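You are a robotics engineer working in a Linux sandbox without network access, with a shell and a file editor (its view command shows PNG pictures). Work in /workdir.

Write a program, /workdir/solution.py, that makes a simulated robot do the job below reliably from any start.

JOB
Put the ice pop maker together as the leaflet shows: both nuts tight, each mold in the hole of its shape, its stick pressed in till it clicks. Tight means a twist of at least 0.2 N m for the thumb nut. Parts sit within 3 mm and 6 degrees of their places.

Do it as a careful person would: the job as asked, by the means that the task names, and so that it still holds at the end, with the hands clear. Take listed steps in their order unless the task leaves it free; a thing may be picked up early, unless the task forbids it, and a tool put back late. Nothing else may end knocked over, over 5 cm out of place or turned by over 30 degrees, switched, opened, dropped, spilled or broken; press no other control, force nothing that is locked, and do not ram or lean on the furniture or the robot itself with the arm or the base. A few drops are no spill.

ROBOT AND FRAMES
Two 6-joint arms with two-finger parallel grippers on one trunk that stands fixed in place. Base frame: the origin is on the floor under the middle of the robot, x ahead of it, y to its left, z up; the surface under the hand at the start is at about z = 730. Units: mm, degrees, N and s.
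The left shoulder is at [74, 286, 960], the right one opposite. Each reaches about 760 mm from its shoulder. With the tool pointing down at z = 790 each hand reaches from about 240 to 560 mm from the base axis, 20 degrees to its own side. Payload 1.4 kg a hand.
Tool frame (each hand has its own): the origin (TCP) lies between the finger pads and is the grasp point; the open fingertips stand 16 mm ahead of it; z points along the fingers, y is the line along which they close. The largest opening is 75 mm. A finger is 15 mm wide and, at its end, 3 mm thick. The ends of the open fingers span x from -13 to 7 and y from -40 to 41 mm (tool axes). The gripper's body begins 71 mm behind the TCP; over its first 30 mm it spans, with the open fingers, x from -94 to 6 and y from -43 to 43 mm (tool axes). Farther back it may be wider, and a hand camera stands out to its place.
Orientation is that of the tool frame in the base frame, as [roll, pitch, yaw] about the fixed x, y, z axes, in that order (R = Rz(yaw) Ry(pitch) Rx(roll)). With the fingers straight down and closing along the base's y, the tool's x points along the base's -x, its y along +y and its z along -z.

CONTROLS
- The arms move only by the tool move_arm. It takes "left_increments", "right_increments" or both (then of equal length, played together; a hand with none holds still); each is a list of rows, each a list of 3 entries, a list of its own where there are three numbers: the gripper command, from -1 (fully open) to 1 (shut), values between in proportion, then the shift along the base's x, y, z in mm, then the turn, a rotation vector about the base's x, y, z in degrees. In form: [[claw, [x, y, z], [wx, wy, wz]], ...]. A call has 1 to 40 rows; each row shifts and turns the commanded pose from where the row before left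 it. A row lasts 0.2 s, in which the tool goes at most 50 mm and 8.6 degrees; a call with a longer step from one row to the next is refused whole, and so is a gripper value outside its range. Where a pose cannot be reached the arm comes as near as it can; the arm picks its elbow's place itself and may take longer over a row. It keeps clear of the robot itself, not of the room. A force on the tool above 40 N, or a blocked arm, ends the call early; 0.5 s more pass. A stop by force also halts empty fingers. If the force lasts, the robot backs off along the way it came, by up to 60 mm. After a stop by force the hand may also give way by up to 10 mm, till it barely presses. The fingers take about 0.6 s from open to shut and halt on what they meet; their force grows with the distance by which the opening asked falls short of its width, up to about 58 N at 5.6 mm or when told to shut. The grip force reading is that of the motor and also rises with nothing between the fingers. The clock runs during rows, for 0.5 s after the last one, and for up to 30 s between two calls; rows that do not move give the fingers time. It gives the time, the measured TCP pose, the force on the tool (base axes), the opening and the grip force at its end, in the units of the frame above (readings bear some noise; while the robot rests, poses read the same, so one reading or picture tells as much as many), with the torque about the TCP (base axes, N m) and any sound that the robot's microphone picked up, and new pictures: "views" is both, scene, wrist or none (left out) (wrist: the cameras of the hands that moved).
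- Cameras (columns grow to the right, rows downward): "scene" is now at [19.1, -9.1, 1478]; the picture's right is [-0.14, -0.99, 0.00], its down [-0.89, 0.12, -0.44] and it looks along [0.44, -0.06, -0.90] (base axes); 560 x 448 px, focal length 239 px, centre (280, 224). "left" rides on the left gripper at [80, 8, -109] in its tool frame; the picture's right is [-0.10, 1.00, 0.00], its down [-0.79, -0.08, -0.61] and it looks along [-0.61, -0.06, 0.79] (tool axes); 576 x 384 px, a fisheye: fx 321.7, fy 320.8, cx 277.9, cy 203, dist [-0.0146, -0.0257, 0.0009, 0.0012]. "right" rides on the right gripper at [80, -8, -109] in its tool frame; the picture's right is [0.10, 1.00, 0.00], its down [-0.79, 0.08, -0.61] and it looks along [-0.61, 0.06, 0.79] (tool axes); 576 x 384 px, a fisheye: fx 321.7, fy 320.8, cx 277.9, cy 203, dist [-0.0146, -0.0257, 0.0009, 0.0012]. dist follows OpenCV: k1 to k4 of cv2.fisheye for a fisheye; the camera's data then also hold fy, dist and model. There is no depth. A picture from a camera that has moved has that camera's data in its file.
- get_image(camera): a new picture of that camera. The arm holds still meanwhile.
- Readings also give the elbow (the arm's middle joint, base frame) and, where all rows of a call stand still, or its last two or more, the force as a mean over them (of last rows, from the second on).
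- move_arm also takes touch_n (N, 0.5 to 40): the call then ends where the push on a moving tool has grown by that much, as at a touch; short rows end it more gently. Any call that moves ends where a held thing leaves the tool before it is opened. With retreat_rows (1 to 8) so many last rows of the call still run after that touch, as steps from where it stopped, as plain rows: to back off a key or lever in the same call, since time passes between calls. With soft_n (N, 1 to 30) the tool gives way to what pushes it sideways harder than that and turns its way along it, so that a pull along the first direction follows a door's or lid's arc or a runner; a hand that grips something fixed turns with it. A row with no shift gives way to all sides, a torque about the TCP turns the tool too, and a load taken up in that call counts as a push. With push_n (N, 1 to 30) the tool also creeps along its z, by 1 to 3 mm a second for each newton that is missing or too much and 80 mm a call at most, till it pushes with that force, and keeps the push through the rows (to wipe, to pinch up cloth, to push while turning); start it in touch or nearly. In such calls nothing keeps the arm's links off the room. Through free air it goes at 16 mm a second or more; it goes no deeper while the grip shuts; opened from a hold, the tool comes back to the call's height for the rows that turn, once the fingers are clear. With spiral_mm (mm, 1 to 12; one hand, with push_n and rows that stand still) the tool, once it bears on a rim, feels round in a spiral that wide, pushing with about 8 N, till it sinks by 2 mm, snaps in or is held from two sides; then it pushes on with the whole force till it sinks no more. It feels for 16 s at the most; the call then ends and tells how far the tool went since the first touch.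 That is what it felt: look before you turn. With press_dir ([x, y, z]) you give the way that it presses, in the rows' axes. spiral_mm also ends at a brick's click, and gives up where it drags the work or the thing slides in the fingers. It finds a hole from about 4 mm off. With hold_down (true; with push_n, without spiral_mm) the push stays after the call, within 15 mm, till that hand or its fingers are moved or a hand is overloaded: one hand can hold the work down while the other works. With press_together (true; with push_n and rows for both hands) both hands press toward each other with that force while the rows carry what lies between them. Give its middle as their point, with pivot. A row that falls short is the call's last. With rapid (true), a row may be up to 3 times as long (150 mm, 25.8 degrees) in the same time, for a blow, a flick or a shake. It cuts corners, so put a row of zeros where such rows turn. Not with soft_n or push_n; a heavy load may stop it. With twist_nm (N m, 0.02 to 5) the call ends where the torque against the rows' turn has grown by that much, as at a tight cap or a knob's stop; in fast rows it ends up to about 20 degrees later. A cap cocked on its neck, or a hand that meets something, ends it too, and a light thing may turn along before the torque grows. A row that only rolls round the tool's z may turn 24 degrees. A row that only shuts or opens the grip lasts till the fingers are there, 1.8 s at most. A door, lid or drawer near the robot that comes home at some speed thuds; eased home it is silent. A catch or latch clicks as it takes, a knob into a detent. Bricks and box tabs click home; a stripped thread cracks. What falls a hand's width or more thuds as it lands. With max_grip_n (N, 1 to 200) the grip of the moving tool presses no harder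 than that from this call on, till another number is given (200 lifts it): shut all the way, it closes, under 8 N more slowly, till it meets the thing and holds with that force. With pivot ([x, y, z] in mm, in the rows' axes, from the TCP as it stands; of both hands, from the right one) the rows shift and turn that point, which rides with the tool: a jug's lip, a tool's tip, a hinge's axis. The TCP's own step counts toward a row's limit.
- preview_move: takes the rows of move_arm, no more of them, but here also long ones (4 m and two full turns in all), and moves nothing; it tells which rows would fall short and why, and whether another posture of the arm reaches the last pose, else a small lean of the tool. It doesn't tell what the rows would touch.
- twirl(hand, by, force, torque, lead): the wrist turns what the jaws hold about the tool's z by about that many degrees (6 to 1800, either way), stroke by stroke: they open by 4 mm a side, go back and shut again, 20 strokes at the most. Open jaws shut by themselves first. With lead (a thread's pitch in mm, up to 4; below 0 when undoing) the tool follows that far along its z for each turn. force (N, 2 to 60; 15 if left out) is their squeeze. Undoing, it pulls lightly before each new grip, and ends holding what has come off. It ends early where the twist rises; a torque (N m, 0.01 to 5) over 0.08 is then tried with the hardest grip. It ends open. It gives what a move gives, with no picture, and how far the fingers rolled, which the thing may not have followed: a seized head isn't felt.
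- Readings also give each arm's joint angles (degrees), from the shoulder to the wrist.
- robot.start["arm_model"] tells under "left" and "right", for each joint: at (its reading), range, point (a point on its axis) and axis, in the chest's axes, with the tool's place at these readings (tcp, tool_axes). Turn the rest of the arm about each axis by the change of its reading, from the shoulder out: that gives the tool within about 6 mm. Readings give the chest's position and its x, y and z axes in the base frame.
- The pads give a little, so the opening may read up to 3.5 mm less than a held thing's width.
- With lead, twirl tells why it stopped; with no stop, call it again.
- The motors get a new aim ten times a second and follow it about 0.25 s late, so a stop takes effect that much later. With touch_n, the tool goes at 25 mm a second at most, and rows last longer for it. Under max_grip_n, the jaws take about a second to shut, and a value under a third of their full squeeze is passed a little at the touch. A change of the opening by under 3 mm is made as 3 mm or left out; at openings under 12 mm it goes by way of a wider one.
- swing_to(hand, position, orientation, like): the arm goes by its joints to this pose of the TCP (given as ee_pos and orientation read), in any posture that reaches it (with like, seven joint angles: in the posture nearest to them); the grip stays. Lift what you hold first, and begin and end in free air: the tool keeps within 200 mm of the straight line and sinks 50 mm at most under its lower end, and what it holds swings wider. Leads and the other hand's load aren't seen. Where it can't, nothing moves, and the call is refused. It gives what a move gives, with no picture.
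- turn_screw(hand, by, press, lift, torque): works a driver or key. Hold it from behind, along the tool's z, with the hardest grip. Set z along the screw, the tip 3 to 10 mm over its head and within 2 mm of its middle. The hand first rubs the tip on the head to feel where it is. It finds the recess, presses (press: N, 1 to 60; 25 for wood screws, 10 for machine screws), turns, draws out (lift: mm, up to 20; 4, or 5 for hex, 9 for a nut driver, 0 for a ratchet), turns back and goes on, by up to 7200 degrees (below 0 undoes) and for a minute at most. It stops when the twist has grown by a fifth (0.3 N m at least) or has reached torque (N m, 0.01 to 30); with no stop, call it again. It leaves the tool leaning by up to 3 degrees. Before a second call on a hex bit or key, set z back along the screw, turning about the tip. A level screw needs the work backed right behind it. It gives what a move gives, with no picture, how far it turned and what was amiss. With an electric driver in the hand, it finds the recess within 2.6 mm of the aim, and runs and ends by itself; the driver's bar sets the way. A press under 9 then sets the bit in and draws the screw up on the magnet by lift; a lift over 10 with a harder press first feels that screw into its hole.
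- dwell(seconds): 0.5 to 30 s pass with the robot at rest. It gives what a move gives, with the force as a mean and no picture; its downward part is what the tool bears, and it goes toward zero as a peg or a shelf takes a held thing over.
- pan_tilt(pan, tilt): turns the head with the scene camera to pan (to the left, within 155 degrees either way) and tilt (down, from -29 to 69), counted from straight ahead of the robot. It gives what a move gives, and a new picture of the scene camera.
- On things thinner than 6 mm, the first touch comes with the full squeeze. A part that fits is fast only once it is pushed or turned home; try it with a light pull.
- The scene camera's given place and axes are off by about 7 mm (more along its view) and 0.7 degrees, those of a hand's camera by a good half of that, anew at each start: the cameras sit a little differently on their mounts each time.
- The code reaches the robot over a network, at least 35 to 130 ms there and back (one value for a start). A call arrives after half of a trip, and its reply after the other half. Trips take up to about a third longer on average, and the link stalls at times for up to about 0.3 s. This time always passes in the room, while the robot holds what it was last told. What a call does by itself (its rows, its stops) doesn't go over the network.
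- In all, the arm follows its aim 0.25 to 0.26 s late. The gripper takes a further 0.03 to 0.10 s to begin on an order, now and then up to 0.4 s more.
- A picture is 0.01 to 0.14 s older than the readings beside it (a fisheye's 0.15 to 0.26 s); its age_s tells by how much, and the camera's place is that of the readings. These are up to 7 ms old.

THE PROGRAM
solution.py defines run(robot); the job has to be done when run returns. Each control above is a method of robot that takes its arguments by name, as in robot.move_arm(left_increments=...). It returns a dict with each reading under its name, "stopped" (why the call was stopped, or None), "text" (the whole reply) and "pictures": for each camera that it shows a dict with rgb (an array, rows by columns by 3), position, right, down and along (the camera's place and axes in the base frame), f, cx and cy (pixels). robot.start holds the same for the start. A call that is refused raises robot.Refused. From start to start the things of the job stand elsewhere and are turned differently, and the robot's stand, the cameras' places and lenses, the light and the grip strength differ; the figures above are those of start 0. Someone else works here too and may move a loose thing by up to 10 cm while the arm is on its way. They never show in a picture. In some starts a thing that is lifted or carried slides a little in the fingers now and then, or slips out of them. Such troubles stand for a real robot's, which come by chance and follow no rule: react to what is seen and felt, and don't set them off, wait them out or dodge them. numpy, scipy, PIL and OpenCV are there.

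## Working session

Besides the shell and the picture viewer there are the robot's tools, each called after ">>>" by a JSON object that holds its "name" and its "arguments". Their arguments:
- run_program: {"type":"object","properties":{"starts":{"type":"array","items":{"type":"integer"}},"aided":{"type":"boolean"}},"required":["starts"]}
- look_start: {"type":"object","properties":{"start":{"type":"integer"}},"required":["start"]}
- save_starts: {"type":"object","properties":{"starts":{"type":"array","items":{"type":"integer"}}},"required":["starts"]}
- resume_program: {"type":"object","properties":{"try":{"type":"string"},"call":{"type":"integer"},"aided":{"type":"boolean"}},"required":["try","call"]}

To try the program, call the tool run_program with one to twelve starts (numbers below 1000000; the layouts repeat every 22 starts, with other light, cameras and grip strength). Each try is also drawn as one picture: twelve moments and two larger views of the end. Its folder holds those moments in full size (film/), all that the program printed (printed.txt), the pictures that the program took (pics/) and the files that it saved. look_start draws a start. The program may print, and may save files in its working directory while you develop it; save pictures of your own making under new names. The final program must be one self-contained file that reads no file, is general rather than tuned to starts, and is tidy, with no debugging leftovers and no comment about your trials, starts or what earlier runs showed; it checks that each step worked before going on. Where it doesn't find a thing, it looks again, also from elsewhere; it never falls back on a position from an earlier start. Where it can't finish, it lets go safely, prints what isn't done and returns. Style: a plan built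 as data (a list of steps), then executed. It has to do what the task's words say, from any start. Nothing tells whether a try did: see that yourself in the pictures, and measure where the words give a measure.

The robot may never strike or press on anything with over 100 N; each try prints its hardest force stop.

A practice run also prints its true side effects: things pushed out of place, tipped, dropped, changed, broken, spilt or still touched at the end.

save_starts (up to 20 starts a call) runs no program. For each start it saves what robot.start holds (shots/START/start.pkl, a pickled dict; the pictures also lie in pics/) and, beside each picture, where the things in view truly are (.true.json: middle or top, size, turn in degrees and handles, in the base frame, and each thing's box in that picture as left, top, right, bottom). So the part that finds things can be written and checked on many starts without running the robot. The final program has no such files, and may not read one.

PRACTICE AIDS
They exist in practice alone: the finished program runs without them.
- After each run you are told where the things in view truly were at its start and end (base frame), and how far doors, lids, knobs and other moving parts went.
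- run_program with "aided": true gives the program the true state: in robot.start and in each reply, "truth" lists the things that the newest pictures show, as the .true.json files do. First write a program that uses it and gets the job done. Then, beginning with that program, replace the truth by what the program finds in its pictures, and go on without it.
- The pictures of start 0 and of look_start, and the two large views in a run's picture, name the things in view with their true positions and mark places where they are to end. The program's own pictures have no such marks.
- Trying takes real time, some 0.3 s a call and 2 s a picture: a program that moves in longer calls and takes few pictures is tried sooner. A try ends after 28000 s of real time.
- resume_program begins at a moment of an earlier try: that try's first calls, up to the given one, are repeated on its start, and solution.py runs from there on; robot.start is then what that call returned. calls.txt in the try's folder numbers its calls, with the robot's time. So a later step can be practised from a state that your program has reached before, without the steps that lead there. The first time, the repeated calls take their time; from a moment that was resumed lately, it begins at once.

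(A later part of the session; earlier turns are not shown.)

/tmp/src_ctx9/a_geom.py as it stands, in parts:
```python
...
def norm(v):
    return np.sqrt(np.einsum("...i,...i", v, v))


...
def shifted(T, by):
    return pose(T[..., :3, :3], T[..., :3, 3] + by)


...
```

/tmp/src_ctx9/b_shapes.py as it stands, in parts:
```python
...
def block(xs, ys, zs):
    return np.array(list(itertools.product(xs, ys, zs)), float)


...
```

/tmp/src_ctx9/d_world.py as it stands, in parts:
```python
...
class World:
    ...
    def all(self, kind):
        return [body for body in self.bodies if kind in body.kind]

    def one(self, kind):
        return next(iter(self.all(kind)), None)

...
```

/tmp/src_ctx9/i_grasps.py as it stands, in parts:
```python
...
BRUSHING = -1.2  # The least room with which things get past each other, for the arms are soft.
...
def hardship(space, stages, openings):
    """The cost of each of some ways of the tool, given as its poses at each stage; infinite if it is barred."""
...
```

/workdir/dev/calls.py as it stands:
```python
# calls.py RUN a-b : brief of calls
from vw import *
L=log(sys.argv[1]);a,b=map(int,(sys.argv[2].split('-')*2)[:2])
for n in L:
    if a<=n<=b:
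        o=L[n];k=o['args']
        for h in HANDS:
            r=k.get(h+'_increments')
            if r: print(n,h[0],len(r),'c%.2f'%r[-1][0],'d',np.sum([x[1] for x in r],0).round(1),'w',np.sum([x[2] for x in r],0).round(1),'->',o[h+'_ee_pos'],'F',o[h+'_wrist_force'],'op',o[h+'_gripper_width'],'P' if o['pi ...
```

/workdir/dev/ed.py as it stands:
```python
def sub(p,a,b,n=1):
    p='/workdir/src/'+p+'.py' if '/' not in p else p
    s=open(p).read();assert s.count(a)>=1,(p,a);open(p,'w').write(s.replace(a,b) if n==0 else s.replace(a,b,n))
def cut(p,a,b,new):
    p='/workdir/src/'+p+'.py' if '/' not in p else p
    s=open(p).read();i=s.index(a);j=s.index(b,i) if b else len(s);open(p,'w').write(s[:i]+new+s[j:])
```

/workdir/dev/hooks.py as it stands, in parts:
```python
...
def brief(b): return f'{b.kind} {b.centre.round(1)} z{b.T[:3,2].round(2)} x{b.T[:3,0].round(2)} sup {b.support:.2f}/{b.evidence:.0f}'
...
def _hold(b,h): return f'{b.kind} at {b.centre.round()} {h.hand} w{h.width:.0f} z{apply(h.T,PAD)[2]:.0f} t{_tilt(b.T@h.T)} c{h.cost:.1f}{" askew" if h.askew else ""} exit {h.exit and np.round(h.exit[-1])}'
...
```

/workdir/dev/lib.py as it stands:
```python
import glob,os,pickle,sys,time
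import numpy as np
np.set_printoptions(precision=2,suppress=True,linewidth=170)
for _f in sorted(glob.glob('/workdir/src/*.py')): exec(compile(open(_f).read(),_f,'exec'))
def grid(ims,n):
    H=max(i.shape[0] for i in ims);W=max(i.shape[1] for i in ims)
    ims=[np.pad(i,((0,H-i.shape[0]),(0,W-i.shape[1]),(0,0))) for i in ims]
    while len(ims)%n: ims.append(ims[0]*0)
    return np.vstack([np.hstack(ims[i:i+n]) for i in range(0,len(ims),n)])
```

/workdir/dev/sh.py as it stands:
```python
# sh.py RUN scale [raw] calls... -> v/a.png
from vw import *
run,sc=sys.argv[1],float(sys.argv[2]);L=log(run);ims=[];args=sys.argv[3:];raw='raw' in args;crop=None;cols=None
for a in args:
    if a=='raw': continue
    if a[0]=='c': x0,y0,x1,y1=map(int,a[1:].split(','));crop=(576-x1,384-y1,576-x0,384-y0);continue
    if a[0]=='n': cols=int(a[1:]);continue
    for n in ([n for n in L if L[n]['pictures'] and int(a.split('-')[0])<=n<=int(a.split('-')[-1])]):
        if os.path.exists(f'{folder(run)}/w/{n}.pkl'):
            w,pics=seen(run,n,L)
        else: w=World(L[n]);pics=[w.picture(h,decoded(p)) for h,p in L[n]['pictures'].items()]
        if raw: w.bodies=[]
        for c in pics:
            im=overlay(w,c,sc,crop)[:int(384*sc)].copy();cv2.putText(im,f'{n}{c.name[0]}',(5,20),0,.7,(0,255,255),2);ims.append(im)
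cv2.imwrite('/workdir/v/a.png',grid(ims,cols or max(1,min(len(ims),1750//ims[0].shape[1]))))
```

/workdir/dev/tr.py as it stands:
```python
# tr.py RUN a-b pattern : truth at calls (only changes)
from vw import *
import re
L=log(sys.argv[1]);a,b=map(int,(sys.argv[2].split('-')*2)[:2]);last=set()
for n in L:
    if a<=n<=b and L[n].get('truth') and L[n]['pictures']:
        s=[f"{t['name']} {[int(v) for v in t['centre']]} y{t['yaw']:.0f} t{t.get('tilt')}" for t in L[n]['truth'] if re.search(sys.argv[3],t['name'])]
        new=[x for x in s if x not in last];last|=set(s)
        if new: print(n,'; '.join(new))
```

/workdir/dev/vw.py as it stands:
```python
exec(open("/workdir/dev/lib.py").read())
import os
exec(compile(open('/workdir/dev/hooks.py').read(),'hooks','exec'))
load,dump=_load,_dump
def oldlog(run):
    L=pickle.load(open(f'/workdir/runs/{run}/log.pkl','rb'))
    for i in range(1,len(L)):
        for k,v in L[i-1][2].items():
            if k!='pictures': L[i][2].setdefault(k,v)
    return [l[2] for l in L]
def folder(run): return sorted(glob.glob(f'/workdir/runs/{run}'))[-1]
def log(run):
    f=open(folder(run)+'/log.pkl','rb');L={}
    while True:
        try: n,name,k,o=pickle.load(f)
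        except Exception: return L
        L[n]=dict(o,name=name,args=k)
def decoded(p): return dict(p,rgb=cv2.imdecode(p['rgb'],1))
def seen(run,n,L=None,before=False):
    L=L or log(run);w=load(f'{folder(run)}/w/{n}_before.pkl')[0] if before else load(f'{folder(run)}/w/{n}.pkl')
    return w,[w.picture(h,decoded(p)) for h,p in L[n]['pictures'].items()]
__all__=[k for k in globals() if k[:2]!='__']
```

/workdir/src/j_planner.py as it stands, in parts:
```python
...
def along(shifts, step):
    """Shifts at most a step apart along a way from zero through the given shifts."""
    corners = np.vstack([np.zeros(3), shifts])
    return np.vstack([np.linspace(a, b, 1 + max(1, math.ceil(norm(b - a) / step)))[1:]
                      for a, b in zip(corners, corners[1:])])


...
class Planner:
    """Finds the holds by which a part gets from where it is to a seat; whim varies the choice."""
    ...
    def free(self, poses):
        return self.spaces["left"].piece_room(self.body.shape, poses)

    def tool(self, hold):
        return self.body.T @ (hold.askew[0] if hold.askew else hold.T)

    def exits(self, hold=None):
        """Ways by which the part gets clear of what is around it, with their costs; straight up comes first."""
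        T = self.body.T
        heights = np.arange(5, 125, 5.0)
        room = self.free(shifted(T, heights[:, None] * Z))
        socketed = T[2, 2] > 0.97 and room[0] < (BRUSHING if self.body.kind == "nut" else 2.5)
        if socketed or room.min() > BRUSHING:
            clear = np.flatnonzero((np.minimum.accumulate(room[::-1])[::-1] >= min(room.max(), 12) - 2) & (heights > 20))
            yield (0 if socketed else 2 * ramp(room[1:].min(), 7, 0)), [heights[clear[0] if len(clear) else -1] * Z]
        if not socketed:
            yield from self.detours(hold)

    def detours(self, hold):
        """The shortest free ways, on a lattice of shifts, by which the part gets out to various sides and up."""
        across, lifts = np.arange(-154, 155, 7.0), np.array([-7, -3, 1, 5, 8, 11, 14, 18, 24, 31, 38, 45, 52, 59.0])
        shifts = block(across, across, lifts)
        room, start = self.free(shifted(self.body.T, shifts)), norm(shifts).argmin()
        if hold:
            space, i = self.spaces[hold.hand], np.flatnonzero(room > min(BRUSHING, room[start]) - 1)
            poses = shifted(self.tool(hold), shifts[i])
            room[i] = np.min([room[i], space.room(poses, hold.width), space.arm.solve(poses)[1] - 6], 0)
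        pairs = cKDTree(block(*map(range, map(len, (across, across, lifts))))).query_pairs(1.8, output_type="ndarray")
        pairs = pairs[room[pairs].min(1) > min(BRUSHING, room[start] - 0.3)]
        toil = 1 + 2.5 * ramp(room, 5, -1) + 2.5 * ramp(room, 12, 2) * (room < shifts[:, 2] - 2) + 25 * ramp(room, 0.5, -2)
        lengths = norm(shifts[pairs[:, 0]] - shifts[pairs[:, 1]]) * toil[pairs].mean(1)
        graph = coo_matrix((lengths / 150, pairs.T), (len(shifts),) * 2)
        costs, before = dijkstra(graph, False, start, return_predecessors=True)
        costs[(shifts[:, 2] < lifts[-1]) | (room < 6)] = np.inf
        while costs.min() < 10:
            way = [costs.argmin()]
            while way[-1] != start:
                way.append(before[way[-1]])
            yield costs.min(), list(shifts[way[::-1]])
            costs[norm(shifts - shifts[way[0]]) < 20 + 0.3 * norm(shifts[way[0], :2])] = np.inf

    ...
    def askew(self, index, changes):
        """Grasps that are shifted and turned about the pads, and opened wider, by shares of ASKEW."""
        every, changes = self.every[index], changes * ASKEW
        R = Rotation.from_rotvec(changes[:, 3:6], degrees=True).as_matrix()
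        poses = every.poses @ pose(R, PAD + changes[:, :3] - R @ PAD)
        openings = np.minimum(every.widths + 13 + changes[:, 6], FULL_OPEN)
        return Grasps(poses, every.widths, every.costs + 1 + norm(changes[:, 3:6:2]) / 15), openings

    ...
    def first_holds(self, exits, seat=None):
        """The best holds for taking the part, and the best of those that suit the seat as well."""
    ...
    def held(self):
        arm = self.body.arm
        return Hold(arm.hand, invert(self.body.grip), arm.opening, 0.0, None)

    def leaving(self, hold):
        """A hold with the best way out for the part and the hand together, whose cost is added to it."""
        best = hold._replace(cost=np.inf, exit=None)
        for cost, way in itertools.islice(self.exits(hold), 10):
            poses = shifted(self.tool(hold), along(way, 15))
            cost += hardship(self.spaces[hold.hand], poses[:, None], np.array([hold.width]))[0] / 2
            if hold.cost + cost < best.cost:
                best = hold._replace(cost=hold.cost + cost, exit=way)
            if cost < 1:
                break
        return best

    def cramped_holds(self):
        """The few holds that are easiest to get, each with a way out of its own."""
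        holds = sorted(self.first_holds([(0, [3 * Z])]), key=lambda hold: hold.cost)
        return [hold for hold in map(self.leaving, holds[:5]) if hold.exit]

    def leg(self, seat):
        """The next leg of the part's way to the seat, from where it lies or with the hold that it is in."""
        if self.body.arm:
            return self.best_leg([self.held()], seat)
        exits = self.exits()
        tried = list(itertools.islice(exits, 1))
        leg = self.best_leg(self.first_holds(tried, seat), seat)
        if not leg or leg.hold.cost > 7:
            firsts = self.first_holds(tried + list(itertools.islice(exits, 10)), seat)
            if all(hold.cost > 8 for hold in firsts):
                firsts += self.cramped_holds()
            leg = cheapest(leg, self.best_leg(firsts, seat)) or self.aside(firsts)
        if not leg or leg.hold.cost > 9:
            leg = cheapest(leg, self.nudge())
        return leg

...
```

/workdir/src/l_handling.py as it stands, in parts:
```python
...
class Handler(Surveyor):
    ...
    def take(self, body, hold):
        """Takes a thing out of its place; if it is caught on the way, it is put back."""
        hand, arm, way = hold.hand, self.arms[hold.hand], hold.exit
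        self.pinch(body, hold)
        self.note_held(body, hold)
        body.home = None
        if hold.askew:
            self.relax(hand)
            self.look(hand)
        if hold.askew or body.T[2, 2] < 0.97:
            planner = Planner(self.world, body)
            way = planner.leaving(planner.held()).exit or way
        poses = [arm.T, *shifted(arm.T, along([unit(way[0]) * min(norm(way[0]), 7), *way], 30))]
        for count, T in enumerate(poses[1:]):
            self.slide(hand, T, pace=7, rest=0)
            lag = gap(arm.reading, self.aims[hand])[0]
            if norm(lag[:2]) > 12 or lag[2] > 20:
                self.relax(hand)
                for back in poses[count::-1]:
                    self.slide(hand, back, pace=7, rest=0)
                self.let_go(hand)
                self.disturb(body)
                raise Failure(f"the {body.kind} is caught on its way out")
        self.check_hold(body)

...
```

>>> {"name": "resume_program", "arguments": {"try": "030_start16", "call": 808, "aided": true}}

```text
start 16: the program ran to its end; ended at 1867 s after 111 calls; force stops 0; side effects: none; picture: runs/031_start16/film.png
truly, at the start (base frame, mm): freezer base middle [540.0, -165.0, 747.0], turned -90.0 degrees; end stand middle [490.0, -550.0, 782.0], turned -90.0 degrees; end stand middle [585.0, -550.0, 782.0], turned -90.0 degrees; mold plate middle [490.0, 210.0, 761.0], turned 0.0 degrees; round mold middle [400.0, 100.0, 782.0], turned 0.0 degrees; round mold middle [400.0, 38.0, 782.0], turned 0.0 degrees; square mold middle [490.0, 100.0, 782.0], turned 0.0 degrees; square mold middle [490.0, 38.0, 782.0], turned 0.0 degrees; flat mold middle [580.0, 100.0, 782.0], turned 0.0 degrees; flat mold middle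 [580.0, 38.0, 782.0], turned 0.0 degrees; thumb nut middle [360.0, -550.0, 747.0], turned 152.0 degrees; thumb nut middle [419.0, -582.0, 747.0], turned 50.0 degrees; round pop stick middle [490.0, -380.0, 800.0], turned -90.0 degrees; round pop stick middle [415.0, -455.0, 800.0], turned -90.0 degrees; square pop stick middle [561.0, -499.0, 760.0], turned -39.0 degrees; square pop stick middle [358.0, -388.0, 760.0], turned -113.0 degrees
truly, at the end (base frame, mm): freezer base middle [440.0, -159.0, 747.0], turned -84.0 degrees; end stand middle [429.0, -41.0, 794.0], turned -85.0 degrees; end stand middle [452.0, -276.0, 794.0], turned -85.0 degrees; mold plate middle [440.0, -159.0, 831.0], turned -84.0 degrees; round mold middle [390.0, -97.0, 797.0], turned -11.0 degrees; round mold middle [489.0, -220.0, 797.0], turned -45.0 degrees; square mold middle [397.0, -163.0, 797.0], turned -85.0 degrees; square mold middle [483.0, -154.0, 797.0], turned 6.0 degrees; flat mold middle [476.0, -88.0, 797.0], turned -85.0 degrees; flat mold middle [404.0, -229.0, 797.0], turned 96.0 degrees; thumb nut middle [429.0, -41.0, 834.0], turned 11.0 degrees; thumb nut middle [452.0, -276.0, 834.0], turned -117.0 degrees; round pop stick middle [489.0, -220.0, 834.0], turned 96.0 degrees; round pop stick middle [390.0, -97.0, 834.0], turned 95.0 degrees; square pop stick middle [566.0, -496.0, 760.0], turned -44.0 degrees; square pop stick middle [483.0, -154.0, 834.0], turned 97.0 degrees
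```

```bash
cd /workdir; grep -v ' low \[' runs/031_start16/out.txt | cut -c1-170
```

```text
== [808] t=0 cpu=2 plug near square stick #0
  [0] leaving 14.0 (14, array([  0., -42.,  59.]))
  [0] leaving 19.3 (14, array([-35., -42.,  59.]))
  [808] pinch square stick at [ 559. -502.  761.] right w10 z40 t83 c14.0 askew exit [  0. -42.  59.]
  [816] pinch -> opening 8.9
  [0] leaving 4.2 (18, array([ 42., -35.,  59.]))
plug near square stick, attempt 1: the square stick is caught on its way out
  [836] find_again square stick [ 560.5 -500.7  764.3] z[ 0.76 -0.53 -0.37] x[0.48 0.08 0.87] sup 0.00/0
== [844] t=1628.7 cpu=49 plug near square stick #1
  [0] leaving 13.0 (18, array([-42., -42.,  59.]))
  [0] leaving 18.8 (14, array([ -7., -49.,  59.]))
  [844] pinch square stick at [ 559. -502.  760.] right w10 z40 t81 c14.6 askew exit [-42. -42.  59.]
plug near square stick, attempt 2: the square stick is not between the fingers
  [857] find_again square stick [ 558.9 -501.5  760.3] z[ 0.74 -0.62 -0.25] x[ 0.18 -0.18  0.97] sup 0.00/0
== [865] t=1699.9 cpu=87 plug near square stick #2
  [0] leaving 10.2 (16, array([-35., -56.,  59.]))
  [865] pinch square stick at [ 565. -497.  761.] right w11 z100 t31 c10.2 askew exit [-35. -56.  59.]
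plug near square stick, attempt 3: the right hand does not get to the square stick
  [875] find_again square stick [ 565.6 -498.2  760.9] z[ 0.61 -0.75 -0.25] x[ 0.13 -0.22  0.97] sup 0.56/8
== [883] t=1755.6 cpu=110 plug near square stick #3
  [883] pinch square stick at [ 566. -498.  760.] right w11 z100 t31 c13.5 askew exit [-42. -56.  59.]
plug near square stick, attempt 4: the right hand does not get to the square stick
  [893] find_again square stick [ 566.1 -498.4  760.5] z[ 0.64 -0.73 -0.24] x[ 0.14 -0.2   0.97] sup 0.70/34
== [901] t=1805.7 cpu=126 plug near square stick #4
  [0] leaving 12.4 (16, array([-28., -56.,  59.]))
  [901] pinch square stick at [ 565. -498.  761.] right w11 z100 t31 c12.4 askew exit [-28. -56.  59.]
plug near square stick, attempt 5: the right hand does not get to the square stick
  [911] find_again square stick [ 565.2 -498.4  760.6] z[ 0.63 -0.74 -0.25] x[ 0.14 -0.21  0.97] sup 0.63/32
== [919] t=1866.6 cpu=149 end
```

```bash
cd /workdir/dev; python3 calls.py 031_start16 814-830 | cut -c1-200; python3 tr.py 031_start16 809-840 square | cut -c1-200 | head -20; python3 sh.py 031_start16 0.8 n3 809-835
```

```text
814 r 2 c0.29 d [-2.6 -4.4  2.6] w [ 0.  -0.2 -0.7] -> [536.1, -502.4, 778.8] F [1.3, -1.3, -0.2] op 27.1   
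815 r 2 c0.29 d [-2.4  0.2  1.3] w [0.2 0.3 0.2] -> [533.6, -502.0, 779.3] F [0.3, 1.0, 0.8] op 27.1   
816 r 2 c1.00 d [0. 0. 0.] w [0. 0. 0.] -> [534.1, -503.4, 782.6] F [-1.5, 0.8, 0.8] op 8.9   
817 r 1 c1.00 d [1.2 1.2 2.9] w [-0.5 -0.9  1.2] -> [533.6, -503.3, 782.8] F [0.0, 0.5, -0.9] op 9.2   
818 r 1 c1.00 d [0. 0. 0.] w [0. 0. 0.] -> [533.6, -502.6, 782.4] F [-0.2, 0.8, -0.8] op 8.9 P  
819 r 1 c1.00 d [0.1 0.  2. ] w [0. 0. 0.] -> [533.8, -502.7, 782.8] F [0.4, 0.6, -1.3] op 9.2   
820 r 1 c1.00 d [-0.1  0.2  1.1] w [-0. -0.  0.] -> [533.7, -502.6, 782.8] F [0.7, -0.9, 0.0] op 9.2   
821 r 1 c1.00 d [-0.2  0.7  5.2] w [0.1 0.1 0. ] -> [534.0, -502.0, 787.7] F [1.2, -0.7, -1.6] op 9.2   
822 r 2 c1.00 d [ 6.1 -8.8 -3.3] w [ 0.1  0.2 -0. ] -> [540.0, -507.9, 791.4] F [-2.4, 4.4, 1.7] op 9.2   
823 r 2 c1.00 d [11.1  0.1 -3.4] w [-1.  -0.2 -0.5] -> [547.8, -505.4, 790.7] F [-7.8, 4.8, 3.8] op 9.2   
824 r 2 c1.00 d [ 9.4 -2.4 -1.9] w [-0.8  0.1 -0.6] -> [552.3, -506.8, 790.8] F [-7.9, 3.3, 2.7] op 9.2   
825 r 2 c1.00 d [11.1 -1.5 -1.2] w [-1.1 -0.  -0.8] -> [561.2, -508.7, 791.1] F [-5.3, -1.6, 1.8] op 9.2   
826 r 2 c1.00 d [-10.5   6.4  10. ] w [ 3.  -0.8  3.1] -> [560.2, -509.2, 791.9] F [-0.8, 0.0, -1.7] op 9.2   
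827 r 1 c1.00 d [-5.3 -3.4 -1.7] w [-1.1  0.5 -1.4] -> [554.7, -509.5, 786.1] F [4.2, -3.5, -3.1] op 9.2   
828 r 2 c1.00 d [-6.8 -2.6  1.9] w [-0.6 -0.3 -0.3] -> [549.6, -509.8, 789.1] F [3.4, -3.9, -2.4] op 9.2   
829 r 2 c1.00 d [-8.1 -1.3 -0.1] w [-0.1 -0.3  0.1] -> [541.1, -510.2, 789.1] F [1.3, -0.3, -0.7] op 9.2   
830 r 2 c1.00 d [-6.1  8.9 -1. ] w [ 0.3  0.6 -0. ] -> [534.2, -504.4, 788.4] F [3.3, -3.3, -2.9] op 8.9   
810 square mold [397, -163, 797] y-85 t0; square mold [483, -154, 797] y6 t0; square pop stick [561, -499, 760] y-39 t105; square pop stick [483, -154, 834] y97 t0
818 square pop stick [562, -500, 764] y-44 t109
838 square pop stick [561, -498, 760] y-40 t105
```

View /workdir/v/a.png

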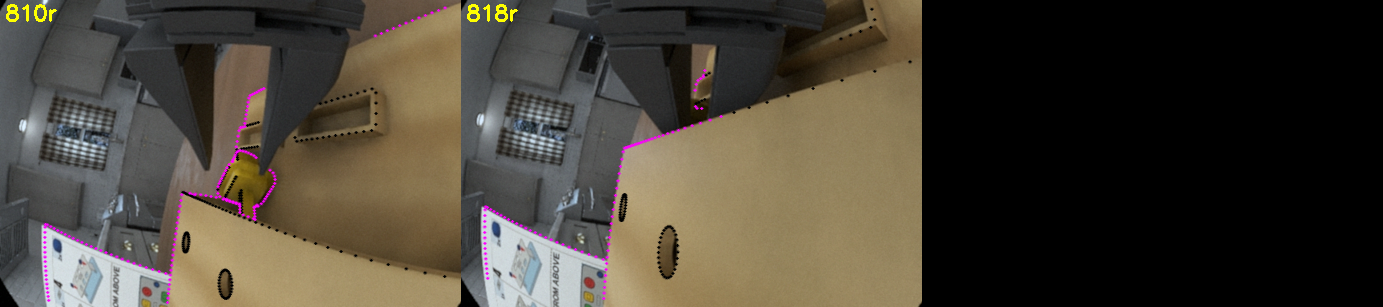

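```bash
cd /workdir/dev; export OMP_NUM_THREADS=1 OPENBLAS_NUM_THREADS=1; cat > /tmp/e1.py <<'E'
from ed import *
sub('j_planner','''    def tool(self, hold):
        return self.body.T @ (hold.askew[0] if hold.askew else hold.T)

    def exits(self, hold=None):''','''    def exits(self):''')
sub('j_planner','''            yield from self.detours(hold)

    def detours(self, hold):''','''            yield from self.detours()

    def detours(self):''')
cut('j_planner','''        shifts = block(across, across, lifts)''','''        pairs = cKDTree''','''        shifts, arm = block(across, across, lifts), self.body.arm
        room, start = self.free(shifted(self.body.T, shifts)), norm(shifts).argmin()
        if arm:
            i = np.flatnonzero(room > min(BRUSHING, room[start]) - 1)
            room[i] = np.minimum(room[i], self.spaces[arm.hand].room(shifted(arm.T, shifts[i])))
''')
cut('j_planner','    def leaving(self, hold):','    def leg(self, seat):','''    def way_out(self):
        """The best shifts by which the part, as it is held, gets clear of what is around it; None if there are none."""
        hold, least, best = self.held(), np.inf, None
        for cost, way in itertools.islice(self.exits(), 10):
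            poses = shifted(self.body.T @ hold.T, along(way, 15))
            cost += hardship(self.spaces[hold.hand], poses[:, None], np.array([hold.width]))[0]
            if cost < least:
                least, best = cost, way
            if least < 1:
                break
        return best

''')
sub('j_planner','''            if all(hold.cost > 8 for hold in firsts):
                firsts += self.cramped_holds()
''','')
sub('l_handling','''            planner = Planner(self.world, body)
            way = planner.leaving(planner.held()).exit or way
''','''            way = Planner(self.world, body).way_out() or way
''')
E
PYTHONPATH=. python3 /tmp/e1.py; sed -i '/^_wo=Planner.leaving/,$d' hooks.py; cat >> hooks.py <<'E'
_wo=Planner.way_out
def _wo2(s):
    r=_wo(s);print('  [0] way_out',r and (len(r),np.round(r[-1])));return r
Planner.way_out=_wo2
E
cat > t77.py <<'E'
from draw import *
from vw import _hold
for by in ((-70,0,0),(-100,0,0),(-120,0,0),(-140,0,0)):
    job=load('/workdir/runs/030_start16/w/job808.pkl');w=job.world;b=[s for s in w.all('square stick') if not s.home][0];r=w.one('rack')
    for o in (b,r): o.T=shifted(o.T,np.array(by,float))
    p=Planner(w,b);t=time.time();hs=sorted(p.first_holds(list(itertools.islice(p.exits(),10))),key=lambda h:h.cost);print(by,[_hold(b,h)[36:] for h in hs[:4]],round(time.time()-t))
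print([brief(b) for b in w.all('stick') if not b.home]);print(w.table)
E
python3 t77.py; grep -n "class Body" -A45 ../src/d_world.py | head -120
```

```text
(-70, 0, 0) ['right w11 z91 t15 c9.8 exit [  0. -42.  59.]', 'right w11 z100 t15 c10.7 exit [-56. -42.  59.]', 'right w11 z100 t30 c11.7 askew exit [-56. -42.  59.]', 'right w11 z100 t15 c12.7 askew exit [-21. -14.  59.]'] 7
(-100, 0, 0) ['right w11 z91 t15 c6.9 askew exit [  0. -42.  59.]', 'right w11 z91 t1 c7.3 exit [-56. -42.  59.]', 'right w11 z100 t15 c7.8 askew exit [-21. -14.  59.]', 'right w11 z91 t15 c9.7 exit [  0. -42.  59.]'] 8
(-120, 0, 0) ['right w11 z82 t1 c5.0 askew exit [-56. -42.  59.]', 'right w11 z91 t1 c6.1 askew exit [-56. -42.  59.]', 'right w11 z91 t1 c6.9 exit [  0. -42.  59.]', 'right w11 z100 t15 c8.6 askew exit [  0. -42.  59.]'] 8
(-140, 0, 0) ['right w11 z82 t1 c4.5 askew exit [  0. -42.  59.]', 'right w11 z91 t1 c6.9 exit [  0. -42.  59.]', 'right w11 z91 t1 c7.0 askew exit [  0. -42.  59.]', 'right w11 z100 t1 c9.0 askew exit [  0. -42.  59.]'] 8
['flat stick [ 310.3 -506.   747. ] z[-0.1  -0.97 -0.21] x[ 0.99 -0.11  0.01] sup 0.00/0', 'square stick [ 419.4 -501.9  760.8] z[ 0.75 -0.61 -0.25] x[ 0.19 -0.17  0.97] sup 0.00/0']
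[[ 289.56 -718.72]
 [ 682.3   380.22]]
102:class Body:
103-    """A thing at pose T. While a hand holds it, grip is its pose in the tool's frame.
104-
105-    Evidence is how much of its edges the last pictures should show, support the share that they did show.
106-    Once it is built in, home names its place.
107-    """
108-
109-    def __init__(self, kind, slot):
110-        self.kind, self.shape, self.slot = kind, SHAPES[kind], slot
111-        self.T, self.arm, self.grip = np.eye(4), None, None
112-        self.support = self.evidence = self.bore = 0.0
113-        self.doubted, self.clicked, self.home = False, False, None
114-
115-    @property
116-    def centre(self):
117-        return apply(self.T, self.shape.centre)
118-
119-
120-class World:
121-    """Arms, scene camera and things, with the covariance of their errors (a Kalman filter)."""
122-
123-    CAMERA = np.arange(72, 78)
124-
125-    def __init__(self, reply):
126-        self.arms = {hand: Arm(hand, 36 * k, reply) for k, hand in enumerate(HANDS)}
127-        self.scene, self.bodies = np.zeros(6), []
128-        self.table, self.floor = np.array([[150.0, -700], [800, 700]]), TABLE
129-        self.casts = {name: [] for name in ("scene", *HANDS)}
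130-        self.P = np.diag(np.r_[Arm.SPREAD, Arm.SPREAD, 5, 5, 8, 0.7, 0.7, 0.7] ** 2)
131-        self.add("platform", np.eye(4), np.array([1, 1, 2, 0.1, 0.1, 0.1]))
132-
133-    def read(self, reply):
134-        for arm in self.arms.values():
135-            kept, i = math.exp(-arm.read(reply) / 20), arm.slot[Arm.DRIFT]
136-            arm.errors[Arm.DRIFT] *= kept
137-            self.P[i] *= kept
138-            self.P[:, i] *= kept
139-            self.P[i, i] += (1 - kept ** 2) * Arm.SPREAD[Arm.DRIFT] ** 2
140-        self.refresh()
141-
142-    def refresh(self):
143-        for body in self.bodies:
144-            if body.arm:
145-                body.T = body.arm.T @ body.grip
146-
147-    def all(self, kind):
```

```bash
cd /workdir/dev; export OMP_NUM_THREADS=1 OPENBLAS_NUM_THREADS=1; sed -n 147,437p ../src/d_world.py; cat > /tmp/t.py <<'E'
from vw import *
for f in sorted(glob.glob('/workdir/runs/031_start16/w/[0-9][0-9][0-9].pkl'))[:24]:
    r=load(f).one('rack');print(f[-7:-4],round(r.support,2),round(r.evidence),end=' | ')
E
PYTHONPATH=. python3 /tmp/t.py
```

```text
    def all(self, kind):
        return [body for body in self.bodies if kind in body.kind]

    def one(self, kind):
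        return next(iter(self.all(kind)), None)

    def add(self, kind, T, spread):
        body = Body(kind, len(self.P) + np.arange(6))
        self.P = np.pad(self.P, (0, 6))
        self.bodies.append(body)
        self.put(body, T, spread)
        return body

    def remove(self, body):
        kept = np.setdiff1d(np.arange(len(self.P)), body.slot)
        self.P = self.P[np.ix_(kept, kept)]
        self.bodies.remove(body)
        for other in self.bodies:
            other.slot = np.searchsorted(kept, other.slot)

    def put(self, body, T, spread, arm=None, axes=np.eye(3), about=None):
        """Starts a thing's estimate anew, at rest or in an arm's hand."""
        if body.arm and body.arm.load is body:
            body.arm.load = None
        body.T, body.arm = T, arm
        if arm:
            body.grip, arm.load, arm.span = invert(arm.T) @ T, body, arm.opening
        self.P[body.slot] = self.P[:, body.slot] = 0
        self.loosen([body], spread, axes, about)

    def pass_to(self, body, arm):
        """Notes that a thing rides with an arm from now on, or with none."""
        before = self.jacobian(body, body.centre)
        if body.arm and body.arm.load is body:
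            body.arm.load = None
        body.arm = arm
        if arm:
            body.grip, arm.load, arm.span = invert(arm.T) @ body.T, body, arm.opening
        after, G = self.jacobian(body, body.centre), np.eye(len(self.P))
        G[body.slot] += np.linalg.solve(after[:, body.slot], before - after)
        self.P = G @ self.P @ G.T

    def tie(self, body, T, holder, spread, axes, about):
        """Takes in that an arm or a thing keeps a thing at T, give or take spread along and about some axes."""
        H = self.jacobian(body, about)
        if isinstance(holder, Arm):
            H[:, holder.slot] -= holder.jacobian(about)
        else:
            H -= self.jacobian(holder, about)
        way = T @ invert(body.T)
        self.learn(in_axes(axes.T) @ H, in_axes(axes.T) @ np.r_[apply(way, about) - about, turn_of(way[:3, :3])], spread)

    def jolt(self, arm):
        """Allows that an arm bends under a load, or springs back from one."""
        i = arm.slot[Arm.DRIFT]
        self.P[i, i] += Arm.BENDING ** 2

    def loosen(self, bodies, spread, axes=np.eye(3), about=None):
        """Allows that things may have shifted and turned together by about that much."""
        G = np.zeros((len(self.P), 6))
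        for body in bodies:
            lever = carried(bodies[0].centre if about is None else about, body.centre)
            G[body.slot] = in_axes(body.T[:3, :3].T) @ lever @ in_axes(axes) * spread
        self.P += G @ G.T

    def jacobian(self, body, about):
        """How the errors shift and turn a thing, about a point."""
        H = np.zeros((6, len(self.P)))
        H[:, body.slot] = carried(body.centre, about) @ in_axes(body.T[:3, :3])
        if body.arm:
            H[:, body.arm.slot] = body.arm.jacobian(about)
        return H

    def camera_jacobian(self, picture, about, moving=True):
        H, arm = np.zeros((6, len(self.P))), self.arms.get(picture.name)
        if arm and moving:
            H[:, arm.slot] = arm.jacobian(about)
        slot = arm.slot[Arm.MOUNT] if arm else self.CAMERA
        H[:, slot] = carried(picture.T[:3, 3], about) @ in_axes(picture.T[:3, :3])
        return H

    def correct(self, change):
        for arm in self.arms.values():
            arm.errors += change[arm.slot]
        self.scene += change[self.CAMERA]
        for body in self.bodies:
            own = twist(change[body.slot], body.shape.centre)
            body.T = body.T @ own
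            if body.arm:
                body.grip = body.grip @ own
        self.refresh()

    def learn(self, H, surprise, noise):
        """Takes in that H times the errors is known to be surprise, give or take noise."""
        gain = np.linalg.solve(H @ self.P @ H.T + np.diag(np.square(noise)), H @ self.P).T
        self.correct(gain @ surprise)
        self.P -= gain @ H @ self.P

    def picture(self, name, data):
        """A picture just taken, with the robot's own parts in it marked."""
        picture = Picture(name, data)
        if name in self.arms:
            arm = self.arms[name]
            picture.q, picture.slack, picture.tool = arm.q, arm.slack, arm.T
            picture.mount = invert(arm.reading) @ picture.told
        self.aim(picture)
        self.mask(picture)
        self.balance(picture)
        return picture

    def balance(self, picture):
        """Takes a camera's colour cast out, going by the robot's own grey parts."""
        if picture.name in self.arms:
            patch = block((7,), np.linspace(8, 13, 5), np.linspace(-50, -28, 12))
            fingers = zip(self.arms[picture.name].fingers(), (1, -1))
            grey = np.vstack([apply(T, patch * (1, side, 1)) for (_, T), side in fingers])
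        else:
            grey = block(np.linspace(60, 140, 8), np.linspace(-200, 200, 30), (859,))
        colours = sample(picture.rgb, picture.pixels(grey)[None])[0]
        self.casts[picture.name].append(np.median(colours / (colours.mean(1, keepdims=True) + 1e-3), 0))
        picture.rgb /= np.median(self.casts[picture.name], 0).clip(0.85, 1.15).astype(np.float32)

    def aim(self, picture):
        arm = self.arms.get(picture.name)
        if arm:
            picture.T = arm.true(picture.q, picture.slack) @ picture.mount @ twist(arm.errors[Arm.MOUNT])
        else:
            picture.T = picture.told @ twist(self.scene)

    def mask(self, picture):
        picture.cover[:] = FAR
        for arm in self.arms.values():
            own = arm.hand == picture.name
            pieces = arm.fingers() + [(PALM, arm.T), (CAMERA, arm.T)][:1 if own else 2]
            picture.hide([apply(T, cloud) for shape, T in pieces for cloud in clouds(shape)], 2 if own else 3)
            if not own:
                picture.hide([centre + BALL * ARM_BALL for centre in arm.balls(arm.q)], 3)

    def sights(self, pictures, bodies, current, with_fingers):
        """For each thing in each picture: the thing, its edges, its pose, and how the errors move it there."""
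        for picture in pictures:
            self.aim(picture)
            for body in bodies:
                others = [(other.shape, other.T) for other in self.bodies if other is not body]
                edges = Edges(picture, body.shape, body.T, others)
                if edges.weights.sum() > 4:
                    H = self.jacobian(body, body.centre)
                    yield body, edges, body.T, H - self.camera_jacobian(picture, body.centre) * current
            if with_fingers and picture.name in self.arms:
                for shape, T in self.arms[picture.name].fingers():
                    bare = copy.copy(picture)
                    bare.cover = np.full_like(picture.cover, FAR)
                    edges = Edges(bare, shape, T, [])
                    edges.keep(edges.by_colour & (shape.points[edges.index, 2] > -25))
                    yield None, edges, T, -self.camera_jacobian(picture, apply(T, shape.centre), moving=False)

    def fit(self, pictures, bodies=None, current=True, with_fingers=False):
        """Refines the estimate by the edges in pictures; those that are not current leave the arms alone."""
        bodies = [body for body in self.bodies if body.kind != "leaflet"] if bodies is None else bodies
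        total, limit, absent = np.zeros(len(self.P)), 40.0, []
        for body in bodies:
            body.support = body.evidence = 0.0
        for _ in range(6):
            sights = [sight for sight in self.sights(pictures, bodies, current, with_fingers) if sight[0] not in absent]
            if not sights:
                self.correct(-total)
                return
            H = np.vstack([np.vstack([sight[3], np.zeros(len(self.P))]) for sight in sights])
            own = [0.12] * 6 if current else [0.6, 0.6, 0.6, 0.3, 0.3, 0.3]
            noise = np.ravel([own + [0.7 if body and body.arm else 0.2] for body, *_ in sights])
            S = H @ self.P @ H.T + np.diag(noise ** 2)
            blocks = [slice(7 * k, 7 * k + 7) for k in range(len(sights))]
            for (_, edges, T, _), k in zip(sights, blocks):
                edges.search(T, S[k, k], limit)
            pull, strength, supports = anneal([sight[1] for sight in sights], blocks, S, H @ total)
            change = self.P @ H.T @ pull - total
            self.correct(change)
            total += change
            moved = max(abs(sight[1].jacobian @ (H[k] @ change)).max() for sight, k in zip(sights, blocks))
            for body in set(sight[0] for sight in sights) - {None}:
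                mine = np.array([each for sight, each in zip(sights, supports) if sight[0] is body])
                body.support, body.evidence = mine[:, 0].sum() / mine[:, 1].sum(), mine[:, 1].sum()
            unseen = [body for body in bodies if body not in absent and body.evidence and body.support < 0.3]
            if limit < 40:
                absent += unseen
            if moved < 1.5 and not unseen:
                break
            limit = float(np.clip(moved, 3, limit / 2))
        self.P -= self.P @ H.T @ np.linalg.solve(np.eye(len(S)) + strength @ S, strength) @ H @ self.P
        self.P = (self.P + self.P.T) / 2
        for picture in pictures:
            self.aim(picture)

    def refit(self, pictures, body):
        """Seeks the edges of a thing at rest farther off, and takes what is found if it matches better."""
        part, start, least, P = body.kind in PARTS, body.T, body.evidence / 2, self.P.copy()
        best = max(body.support + 0.05, 0.55), start, body.support, body.evidence, P
        trials = [start] if part else list(shifted(start, block((0, -35, 35), (0, -25, 25), (0,))))
        if body.kind == "nut":  # Its outline is much the same from all sides.
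            leans = np.vstack([rot(Z, range(0, 360, step)) @ rot(Y, lean) for lean, step in ((0, 360), (26, 60), (90, 45))])
            leans[leans[:, :, 2] @ start[:3, 2] < -0.5] *= (1, -1, -1)
            trials += list(pose(leans, body.centre - leans @ body.shape.centre))
        for T in trials:
            self.P = P.copy()
            self.put(body, T, np.array([4, 4, 2, 4, 4, 6] if part else [12, 12, 0.5, 0.1, 0.1, 3]))
            self.fit(pictures, [body], current=False)
            if body.support > best[0] and body.evidence >= least:
                best = body.support, body.T, body.support, body.evidence, self.P
        _, body.T, body.support, body.evidence, self.P = best
        body.bore *= max(start[:3, 2] @ body.T[:3, 2], 0)

    def built(self):
        return [body for body in self.bodies if body.home]

    def shake(self, amount=1.0):
        """Allows that the assembly has slid on the table, and rocked on its stands."""
        base, built = self.one("base"), self.built()
        self.loosen([base] + built, amount * np.array([1, 1, 0.05, 0.02, 0.02, 0.5]))
        self.loosen(built, amount * np.array([0.4, 0.4, 0.15, 0.5, 0.2, 0.1]), base.T[:3, :3], base.centre)
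        for body in built:
            self.loosen([body], np.full(6, 0.15 * math.sqrt(amount)))

    def visible(self, picture, points):
        eye = picture.T[:3, 3]
        distances, rays = norm(points - eye), unit(points - eye)
        seen = picture.shows(picture.pixels(points), distances)
        for body in self.bodies:
            seen &= depth_of(body.shape, body.T, eye, rays) > distances - 1.5
        return seen

    def coloured(self, picture, body):
        """The share of a thing's visible side that has its colour in a picture."""
        points = apply(body.T, body.shape.skin(120)[0])
        points = points[self.visible(picture, points)]
        if len(points) < 12:
            return 1.0
        least, drop = COLOURS[body.shape.colour][1:]
        values = feature(body.shape.colour, sample(picture.rgb, picture.pixels(points)[None]))
        return (values > least - drop / 3).mean()

    def watch(self, pictures):
        """Follows things that have shifted a little, and casts doubt on those that are gone."""
        for _ in range(2):
            evidence = sum(body.evidence for body in self.built())
            if evidence > 60 and sum(body.support * body.evidence for body in self.built()) < 0.5 * evidence:
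                self.shake(6)
                self.fit(pictures, [self.one("base")] + self.built())
        for body in self.bodies:
            part = body.kind in PARTS
            if body.kind in FIXTURES or body.evidence < (25 if part else 150) or body.support > 0.35:
                continue
            if not body.arm:
                self.refit(pictures, body)
            if part and body.support < 0.3 and (body.evidence > 45 or body.arm):
                body.doubted |= min(self.coloured(picture, body) for picture in pictures) < 0.6
            body.doubted |= body.support < 0.15 and not part

    def turn_up(self, pictures, nut):
        """Turns a nut's model over if the pictures show its bore on top; tells whether it did."""
        for picture in pictures:
            eye = apply(invert(nut.T), picture.T[:3, 3])
            under = eye[2] < NUT_TOP / 2
            height = 0 if under else NUT_TOP
            points = apply(nut.T, np.vstack([ring(2 * r, 2 * r, r, height) for r in (1, 3, 8)]))
            pixels_a_mm = abs(eye[2] - height) / (eye @ eye) * picture.focal[0]
            if pixels_a_mm > 0.35 and self.visible(picture, points).all():
                middle, inner, outer = sample(picture.rgb, picture.pixels(points)[None])[0, :, 2].reshape(3, -1)
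                dark = min(middle.min(), inner.min()) < 0.62 * np.median(outer)
                nut.bore += pixels_a_mm * (3 if dark else -1) * (1 if under else -1)
        if nut.bore < 0:
            self.put(nut, nut.T @ pose(rot(X, 180), NUT_TOP * Z), np.array([1, 1, 1, 2, 2, 2.0]))
            nut.bore *= -1
            return True
        return False


def anneal(all_edges, blocks, S, already):
    """Matches edges ever more strictly. S is the covariance of their shifts, already what was applied."""
    shift, strength, drive = np.zeros(len(S)), np.zeros_like(S), np.zeros(len(S))
    for share in np.linspace(0, 1, 9):
        supports = []
        for edges, k in zip(all_edges, blocks):
            J, spread = edges.jacobian, (0.55 * edges.reach) ** (1 - share) * 0.7 ** share
            found, weights = edges.match(J @ shift[k], spread)
            supports.append((weights.sum(), edges.weights.sum()))
            weights = weights * ramp(weights.sum() / edges.weights.sum(), 0.15, 0.5) / spread ** 2
            strength[k, k] = J.T @ (J * weights[:, None])
            drive[k] = J.T @ (weights * found) + strength[k, k] @ already[k]
        pull = np.linalg.solve(np.eye(len(S)) + strength @ S, drive)
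        shift = S @ pull - already
    return pull, strength, supportsTraceback (most recent call last):
  File "/tmp/t.py", line 1, in <module>
    from vw import *
  File "/workdir/dev/vw.py", line 1, in <module>
    exec(open("/workdir/dev/lib.py").read())
    ~~~~^^^^^^^^^^^^^^^^^^^^^^^^^^^^^^^^^^^^
  File "<string>", line 4, in <module>
  File "/workdir/src/a_geom.py", line 14, in <module>
    import cv2
ModuleNotFoundError: No module named 'cv2'
```

```bash
cd /workdir/dev; export OMP_NUM_THREADS=1 OPENBLAS_NUM_THREADS=1; PYTHONPATH=.:$PYTHONPATH python3 /tmp/t.py; cat dry.py | head -90
```

```text
810 0.81 172 | 818 0.76 114 | 840 0.84 220 | 842 0.83 397 | 844 0.88 308 | 846 0.81 169 | 861 0.84 358 | 863 0.88 264 | 865 0.8 259 | 867 0.76 214 | 879 0.84 348 | 881 0.83 182 | 883 0.87 366 | 885 0.81 195 | 897 0.81 271 | 899 0.86 370 | 901 0.87 328 | 903 0.83 197 | 915 0.83 241 | 917 0.81 392 | 919 0.77 282 | # dry.py N...: the whole plan on a surveyed world with a kinematic robot and no pictures
from vw import *
import vw,io,contextlib
from vw import _hold,_tilt
class Fake:
    class Refused(Exception): pass
    def __init__(s,w):
        s.w=w;s.T={h:w.arms[h].reading for h in HANDS};s.op={h:75. for h in HANDS};s.n=0;s.t=0;s.width={h:0 for h in HANDS};s.start=s.reply()
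    def reply(s,**k):
        o=dict(stopped=None,time=s.t,**k)
        for h in HANDS:
            o[h+'_ee_pos']=s.T[h][:3,3].tolist();o[h+'_orientation']=Rotation.from_matrix(s.T[h][:3,:3]).as_euler('xyz',degrees=True).tolist();o[h+'_gripper_width']=s.op[h];o[h+'_torque']=[0,0,.4];o[h+'_wrist_force']=[0,0,0]
        return o
    def move_arm(s,**k):
        s.n+=1;s.t+=.6
        for h in [h for h in HANDS if h+'_increments' in k]:
            for c,d,w in k[h+'_increments']:
                m=3 if k.get('rapid') else 1
                if norm(d)>50*m or norm(w)>8.6*m: raise s.Refused('long row')
                T=pose(turn(w)@s.T[h][:3,:3],s.T[h][:3,3]+d);s.t+=.2;s.op[h]=max((1-c)*37.5,s.width[h] if c>.99 else 0)
                if joints(h,T)[1]<-8: print('   OUT OF REACH',joints(h,T)[0].round());return s.reply(**{'out of reach':1})
                s.T[h]=T
        return s.reply()
vw.FRICTION[:]=0
class Dry(Job):
    def __init__(s,w):
        s.robot=Fake(w);s.reply=s.robot.start;s.world=w;s.arms=w.arms;s.aims={h:a.reading for h,a in w.arms.items()};s.openings={h:75 for h in HANDS};s.looks={h:9 for h in HANDS};s.notes=[]
    def look(s,hand): return []
    def confirm(s,body,hand): pass
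    def review(s):
        for b in s.world.bodies: b.doubted=False
    def nudge(s,b,h): s.notes.append(f'N{h.hand[0]}c{h.cost:.1f}');super().nudge(b,h)
    def survey(s,*_): pass
    def scan(s,*a,**k): return []
    def pinch(s,b,h):
        s.robot.width[h.hand]=h.width;s.notes.append(f'{h.hand[0]}w{h.width:.0f}t{_tilt(b.T@h.T)}c{h.cost:.1f}{"A" if h.askew else ""}');super().pinch(b,h)
    def put_down(s,b,T): s.notes.append('shelf');super().put_down(b,T);b.T=T
    def hand_over(s,b,l): s.notes.append('over');super().hand_over(b,l)
    def set_in(s,b,seat,T):
        hand=b.arm.hand;s.notes.append(f'>{seat.parent.kind[:4]} t{_tilt(seat.parent.T@T@invert(b.grip))}');s.insert(b,seat,T);s.slide(hand,seat.parent.T@T@invert(b.grip));s.let_go(hand);b.T=seat.parent.T@T
    def drive(s,b,hand,way,depth,forces):
        if not b.arm: b.clicked=True
        else: s.slide(hand,shifted(s.arms[hand].T,-min(depth,misfit(b,seat_of(s.world,b.kind,min(s.world.all('flat mold'),key=lambda m:norm(m.centre-b.centre)).home))[1])*Z))
        return 20
    def pressing(s,*a):
        r=super().pressing(*a);s.notes.append(f'P{r[0][0]}t{_tilt(a[0].T@r[1])}');return r
    def screw_down(s,nut,seat,hand):
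        s.notes.append(f'sweep{len(sweep(s.world,hand,seat.parent))}');s.let_go(hand);nut.T=seat.parent.T@pose(at=NUT_ENDS*Z)
    def attempt(s,step,count):
        s.notes=[];t=time.time();buf=io.StringIO()
        with contextlib.redirect_stdout(buf): r=vw._attempt(s,step,count)
        bad=[l for l in buf.getvalue().split('\n') if l and not l.startswith('  [')]
        line=f'{describe(step)}: {" ".join(s.notes)}'+(f' ({time.time()-t:.0f}s)' if time.time()-t>15 else '')
        costs=[float(x.split("c")[1].strip("A")) for x in s.notes if x[1]=='w' and 'c' in x]
        if VERBOSE or bad or max(costs+[0])>6: print(' ',line,'|',[b.split(': ')[-1][:60] for b in bad][:2] or '',flush=True)
        if not r and os.environ.get('DUMP'): dump(s.world,f'/tmp/fail{s.name}_{describe(step).replace(" ","_")}.pkl')
        return r
import vw as _v
VERBOSE=os.environ.get('V');_v.ATTEMPTS=int(os.environ.get('A',3))
if __name__=='__main__':
  for n in sys.argv[1:]:
    w=load(f'worlds/{n}.pkl');job=Dry(w);job.name=n;job.done=[];t=time.time();print('layout',n,flush=True)
    left=job.execute(PLAN);print('  LEFT',[describe(s) for s in left][:6],f'cpu {time.time()-t:.0f} sim {job.robot.t:.0f}',flush=True)
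```

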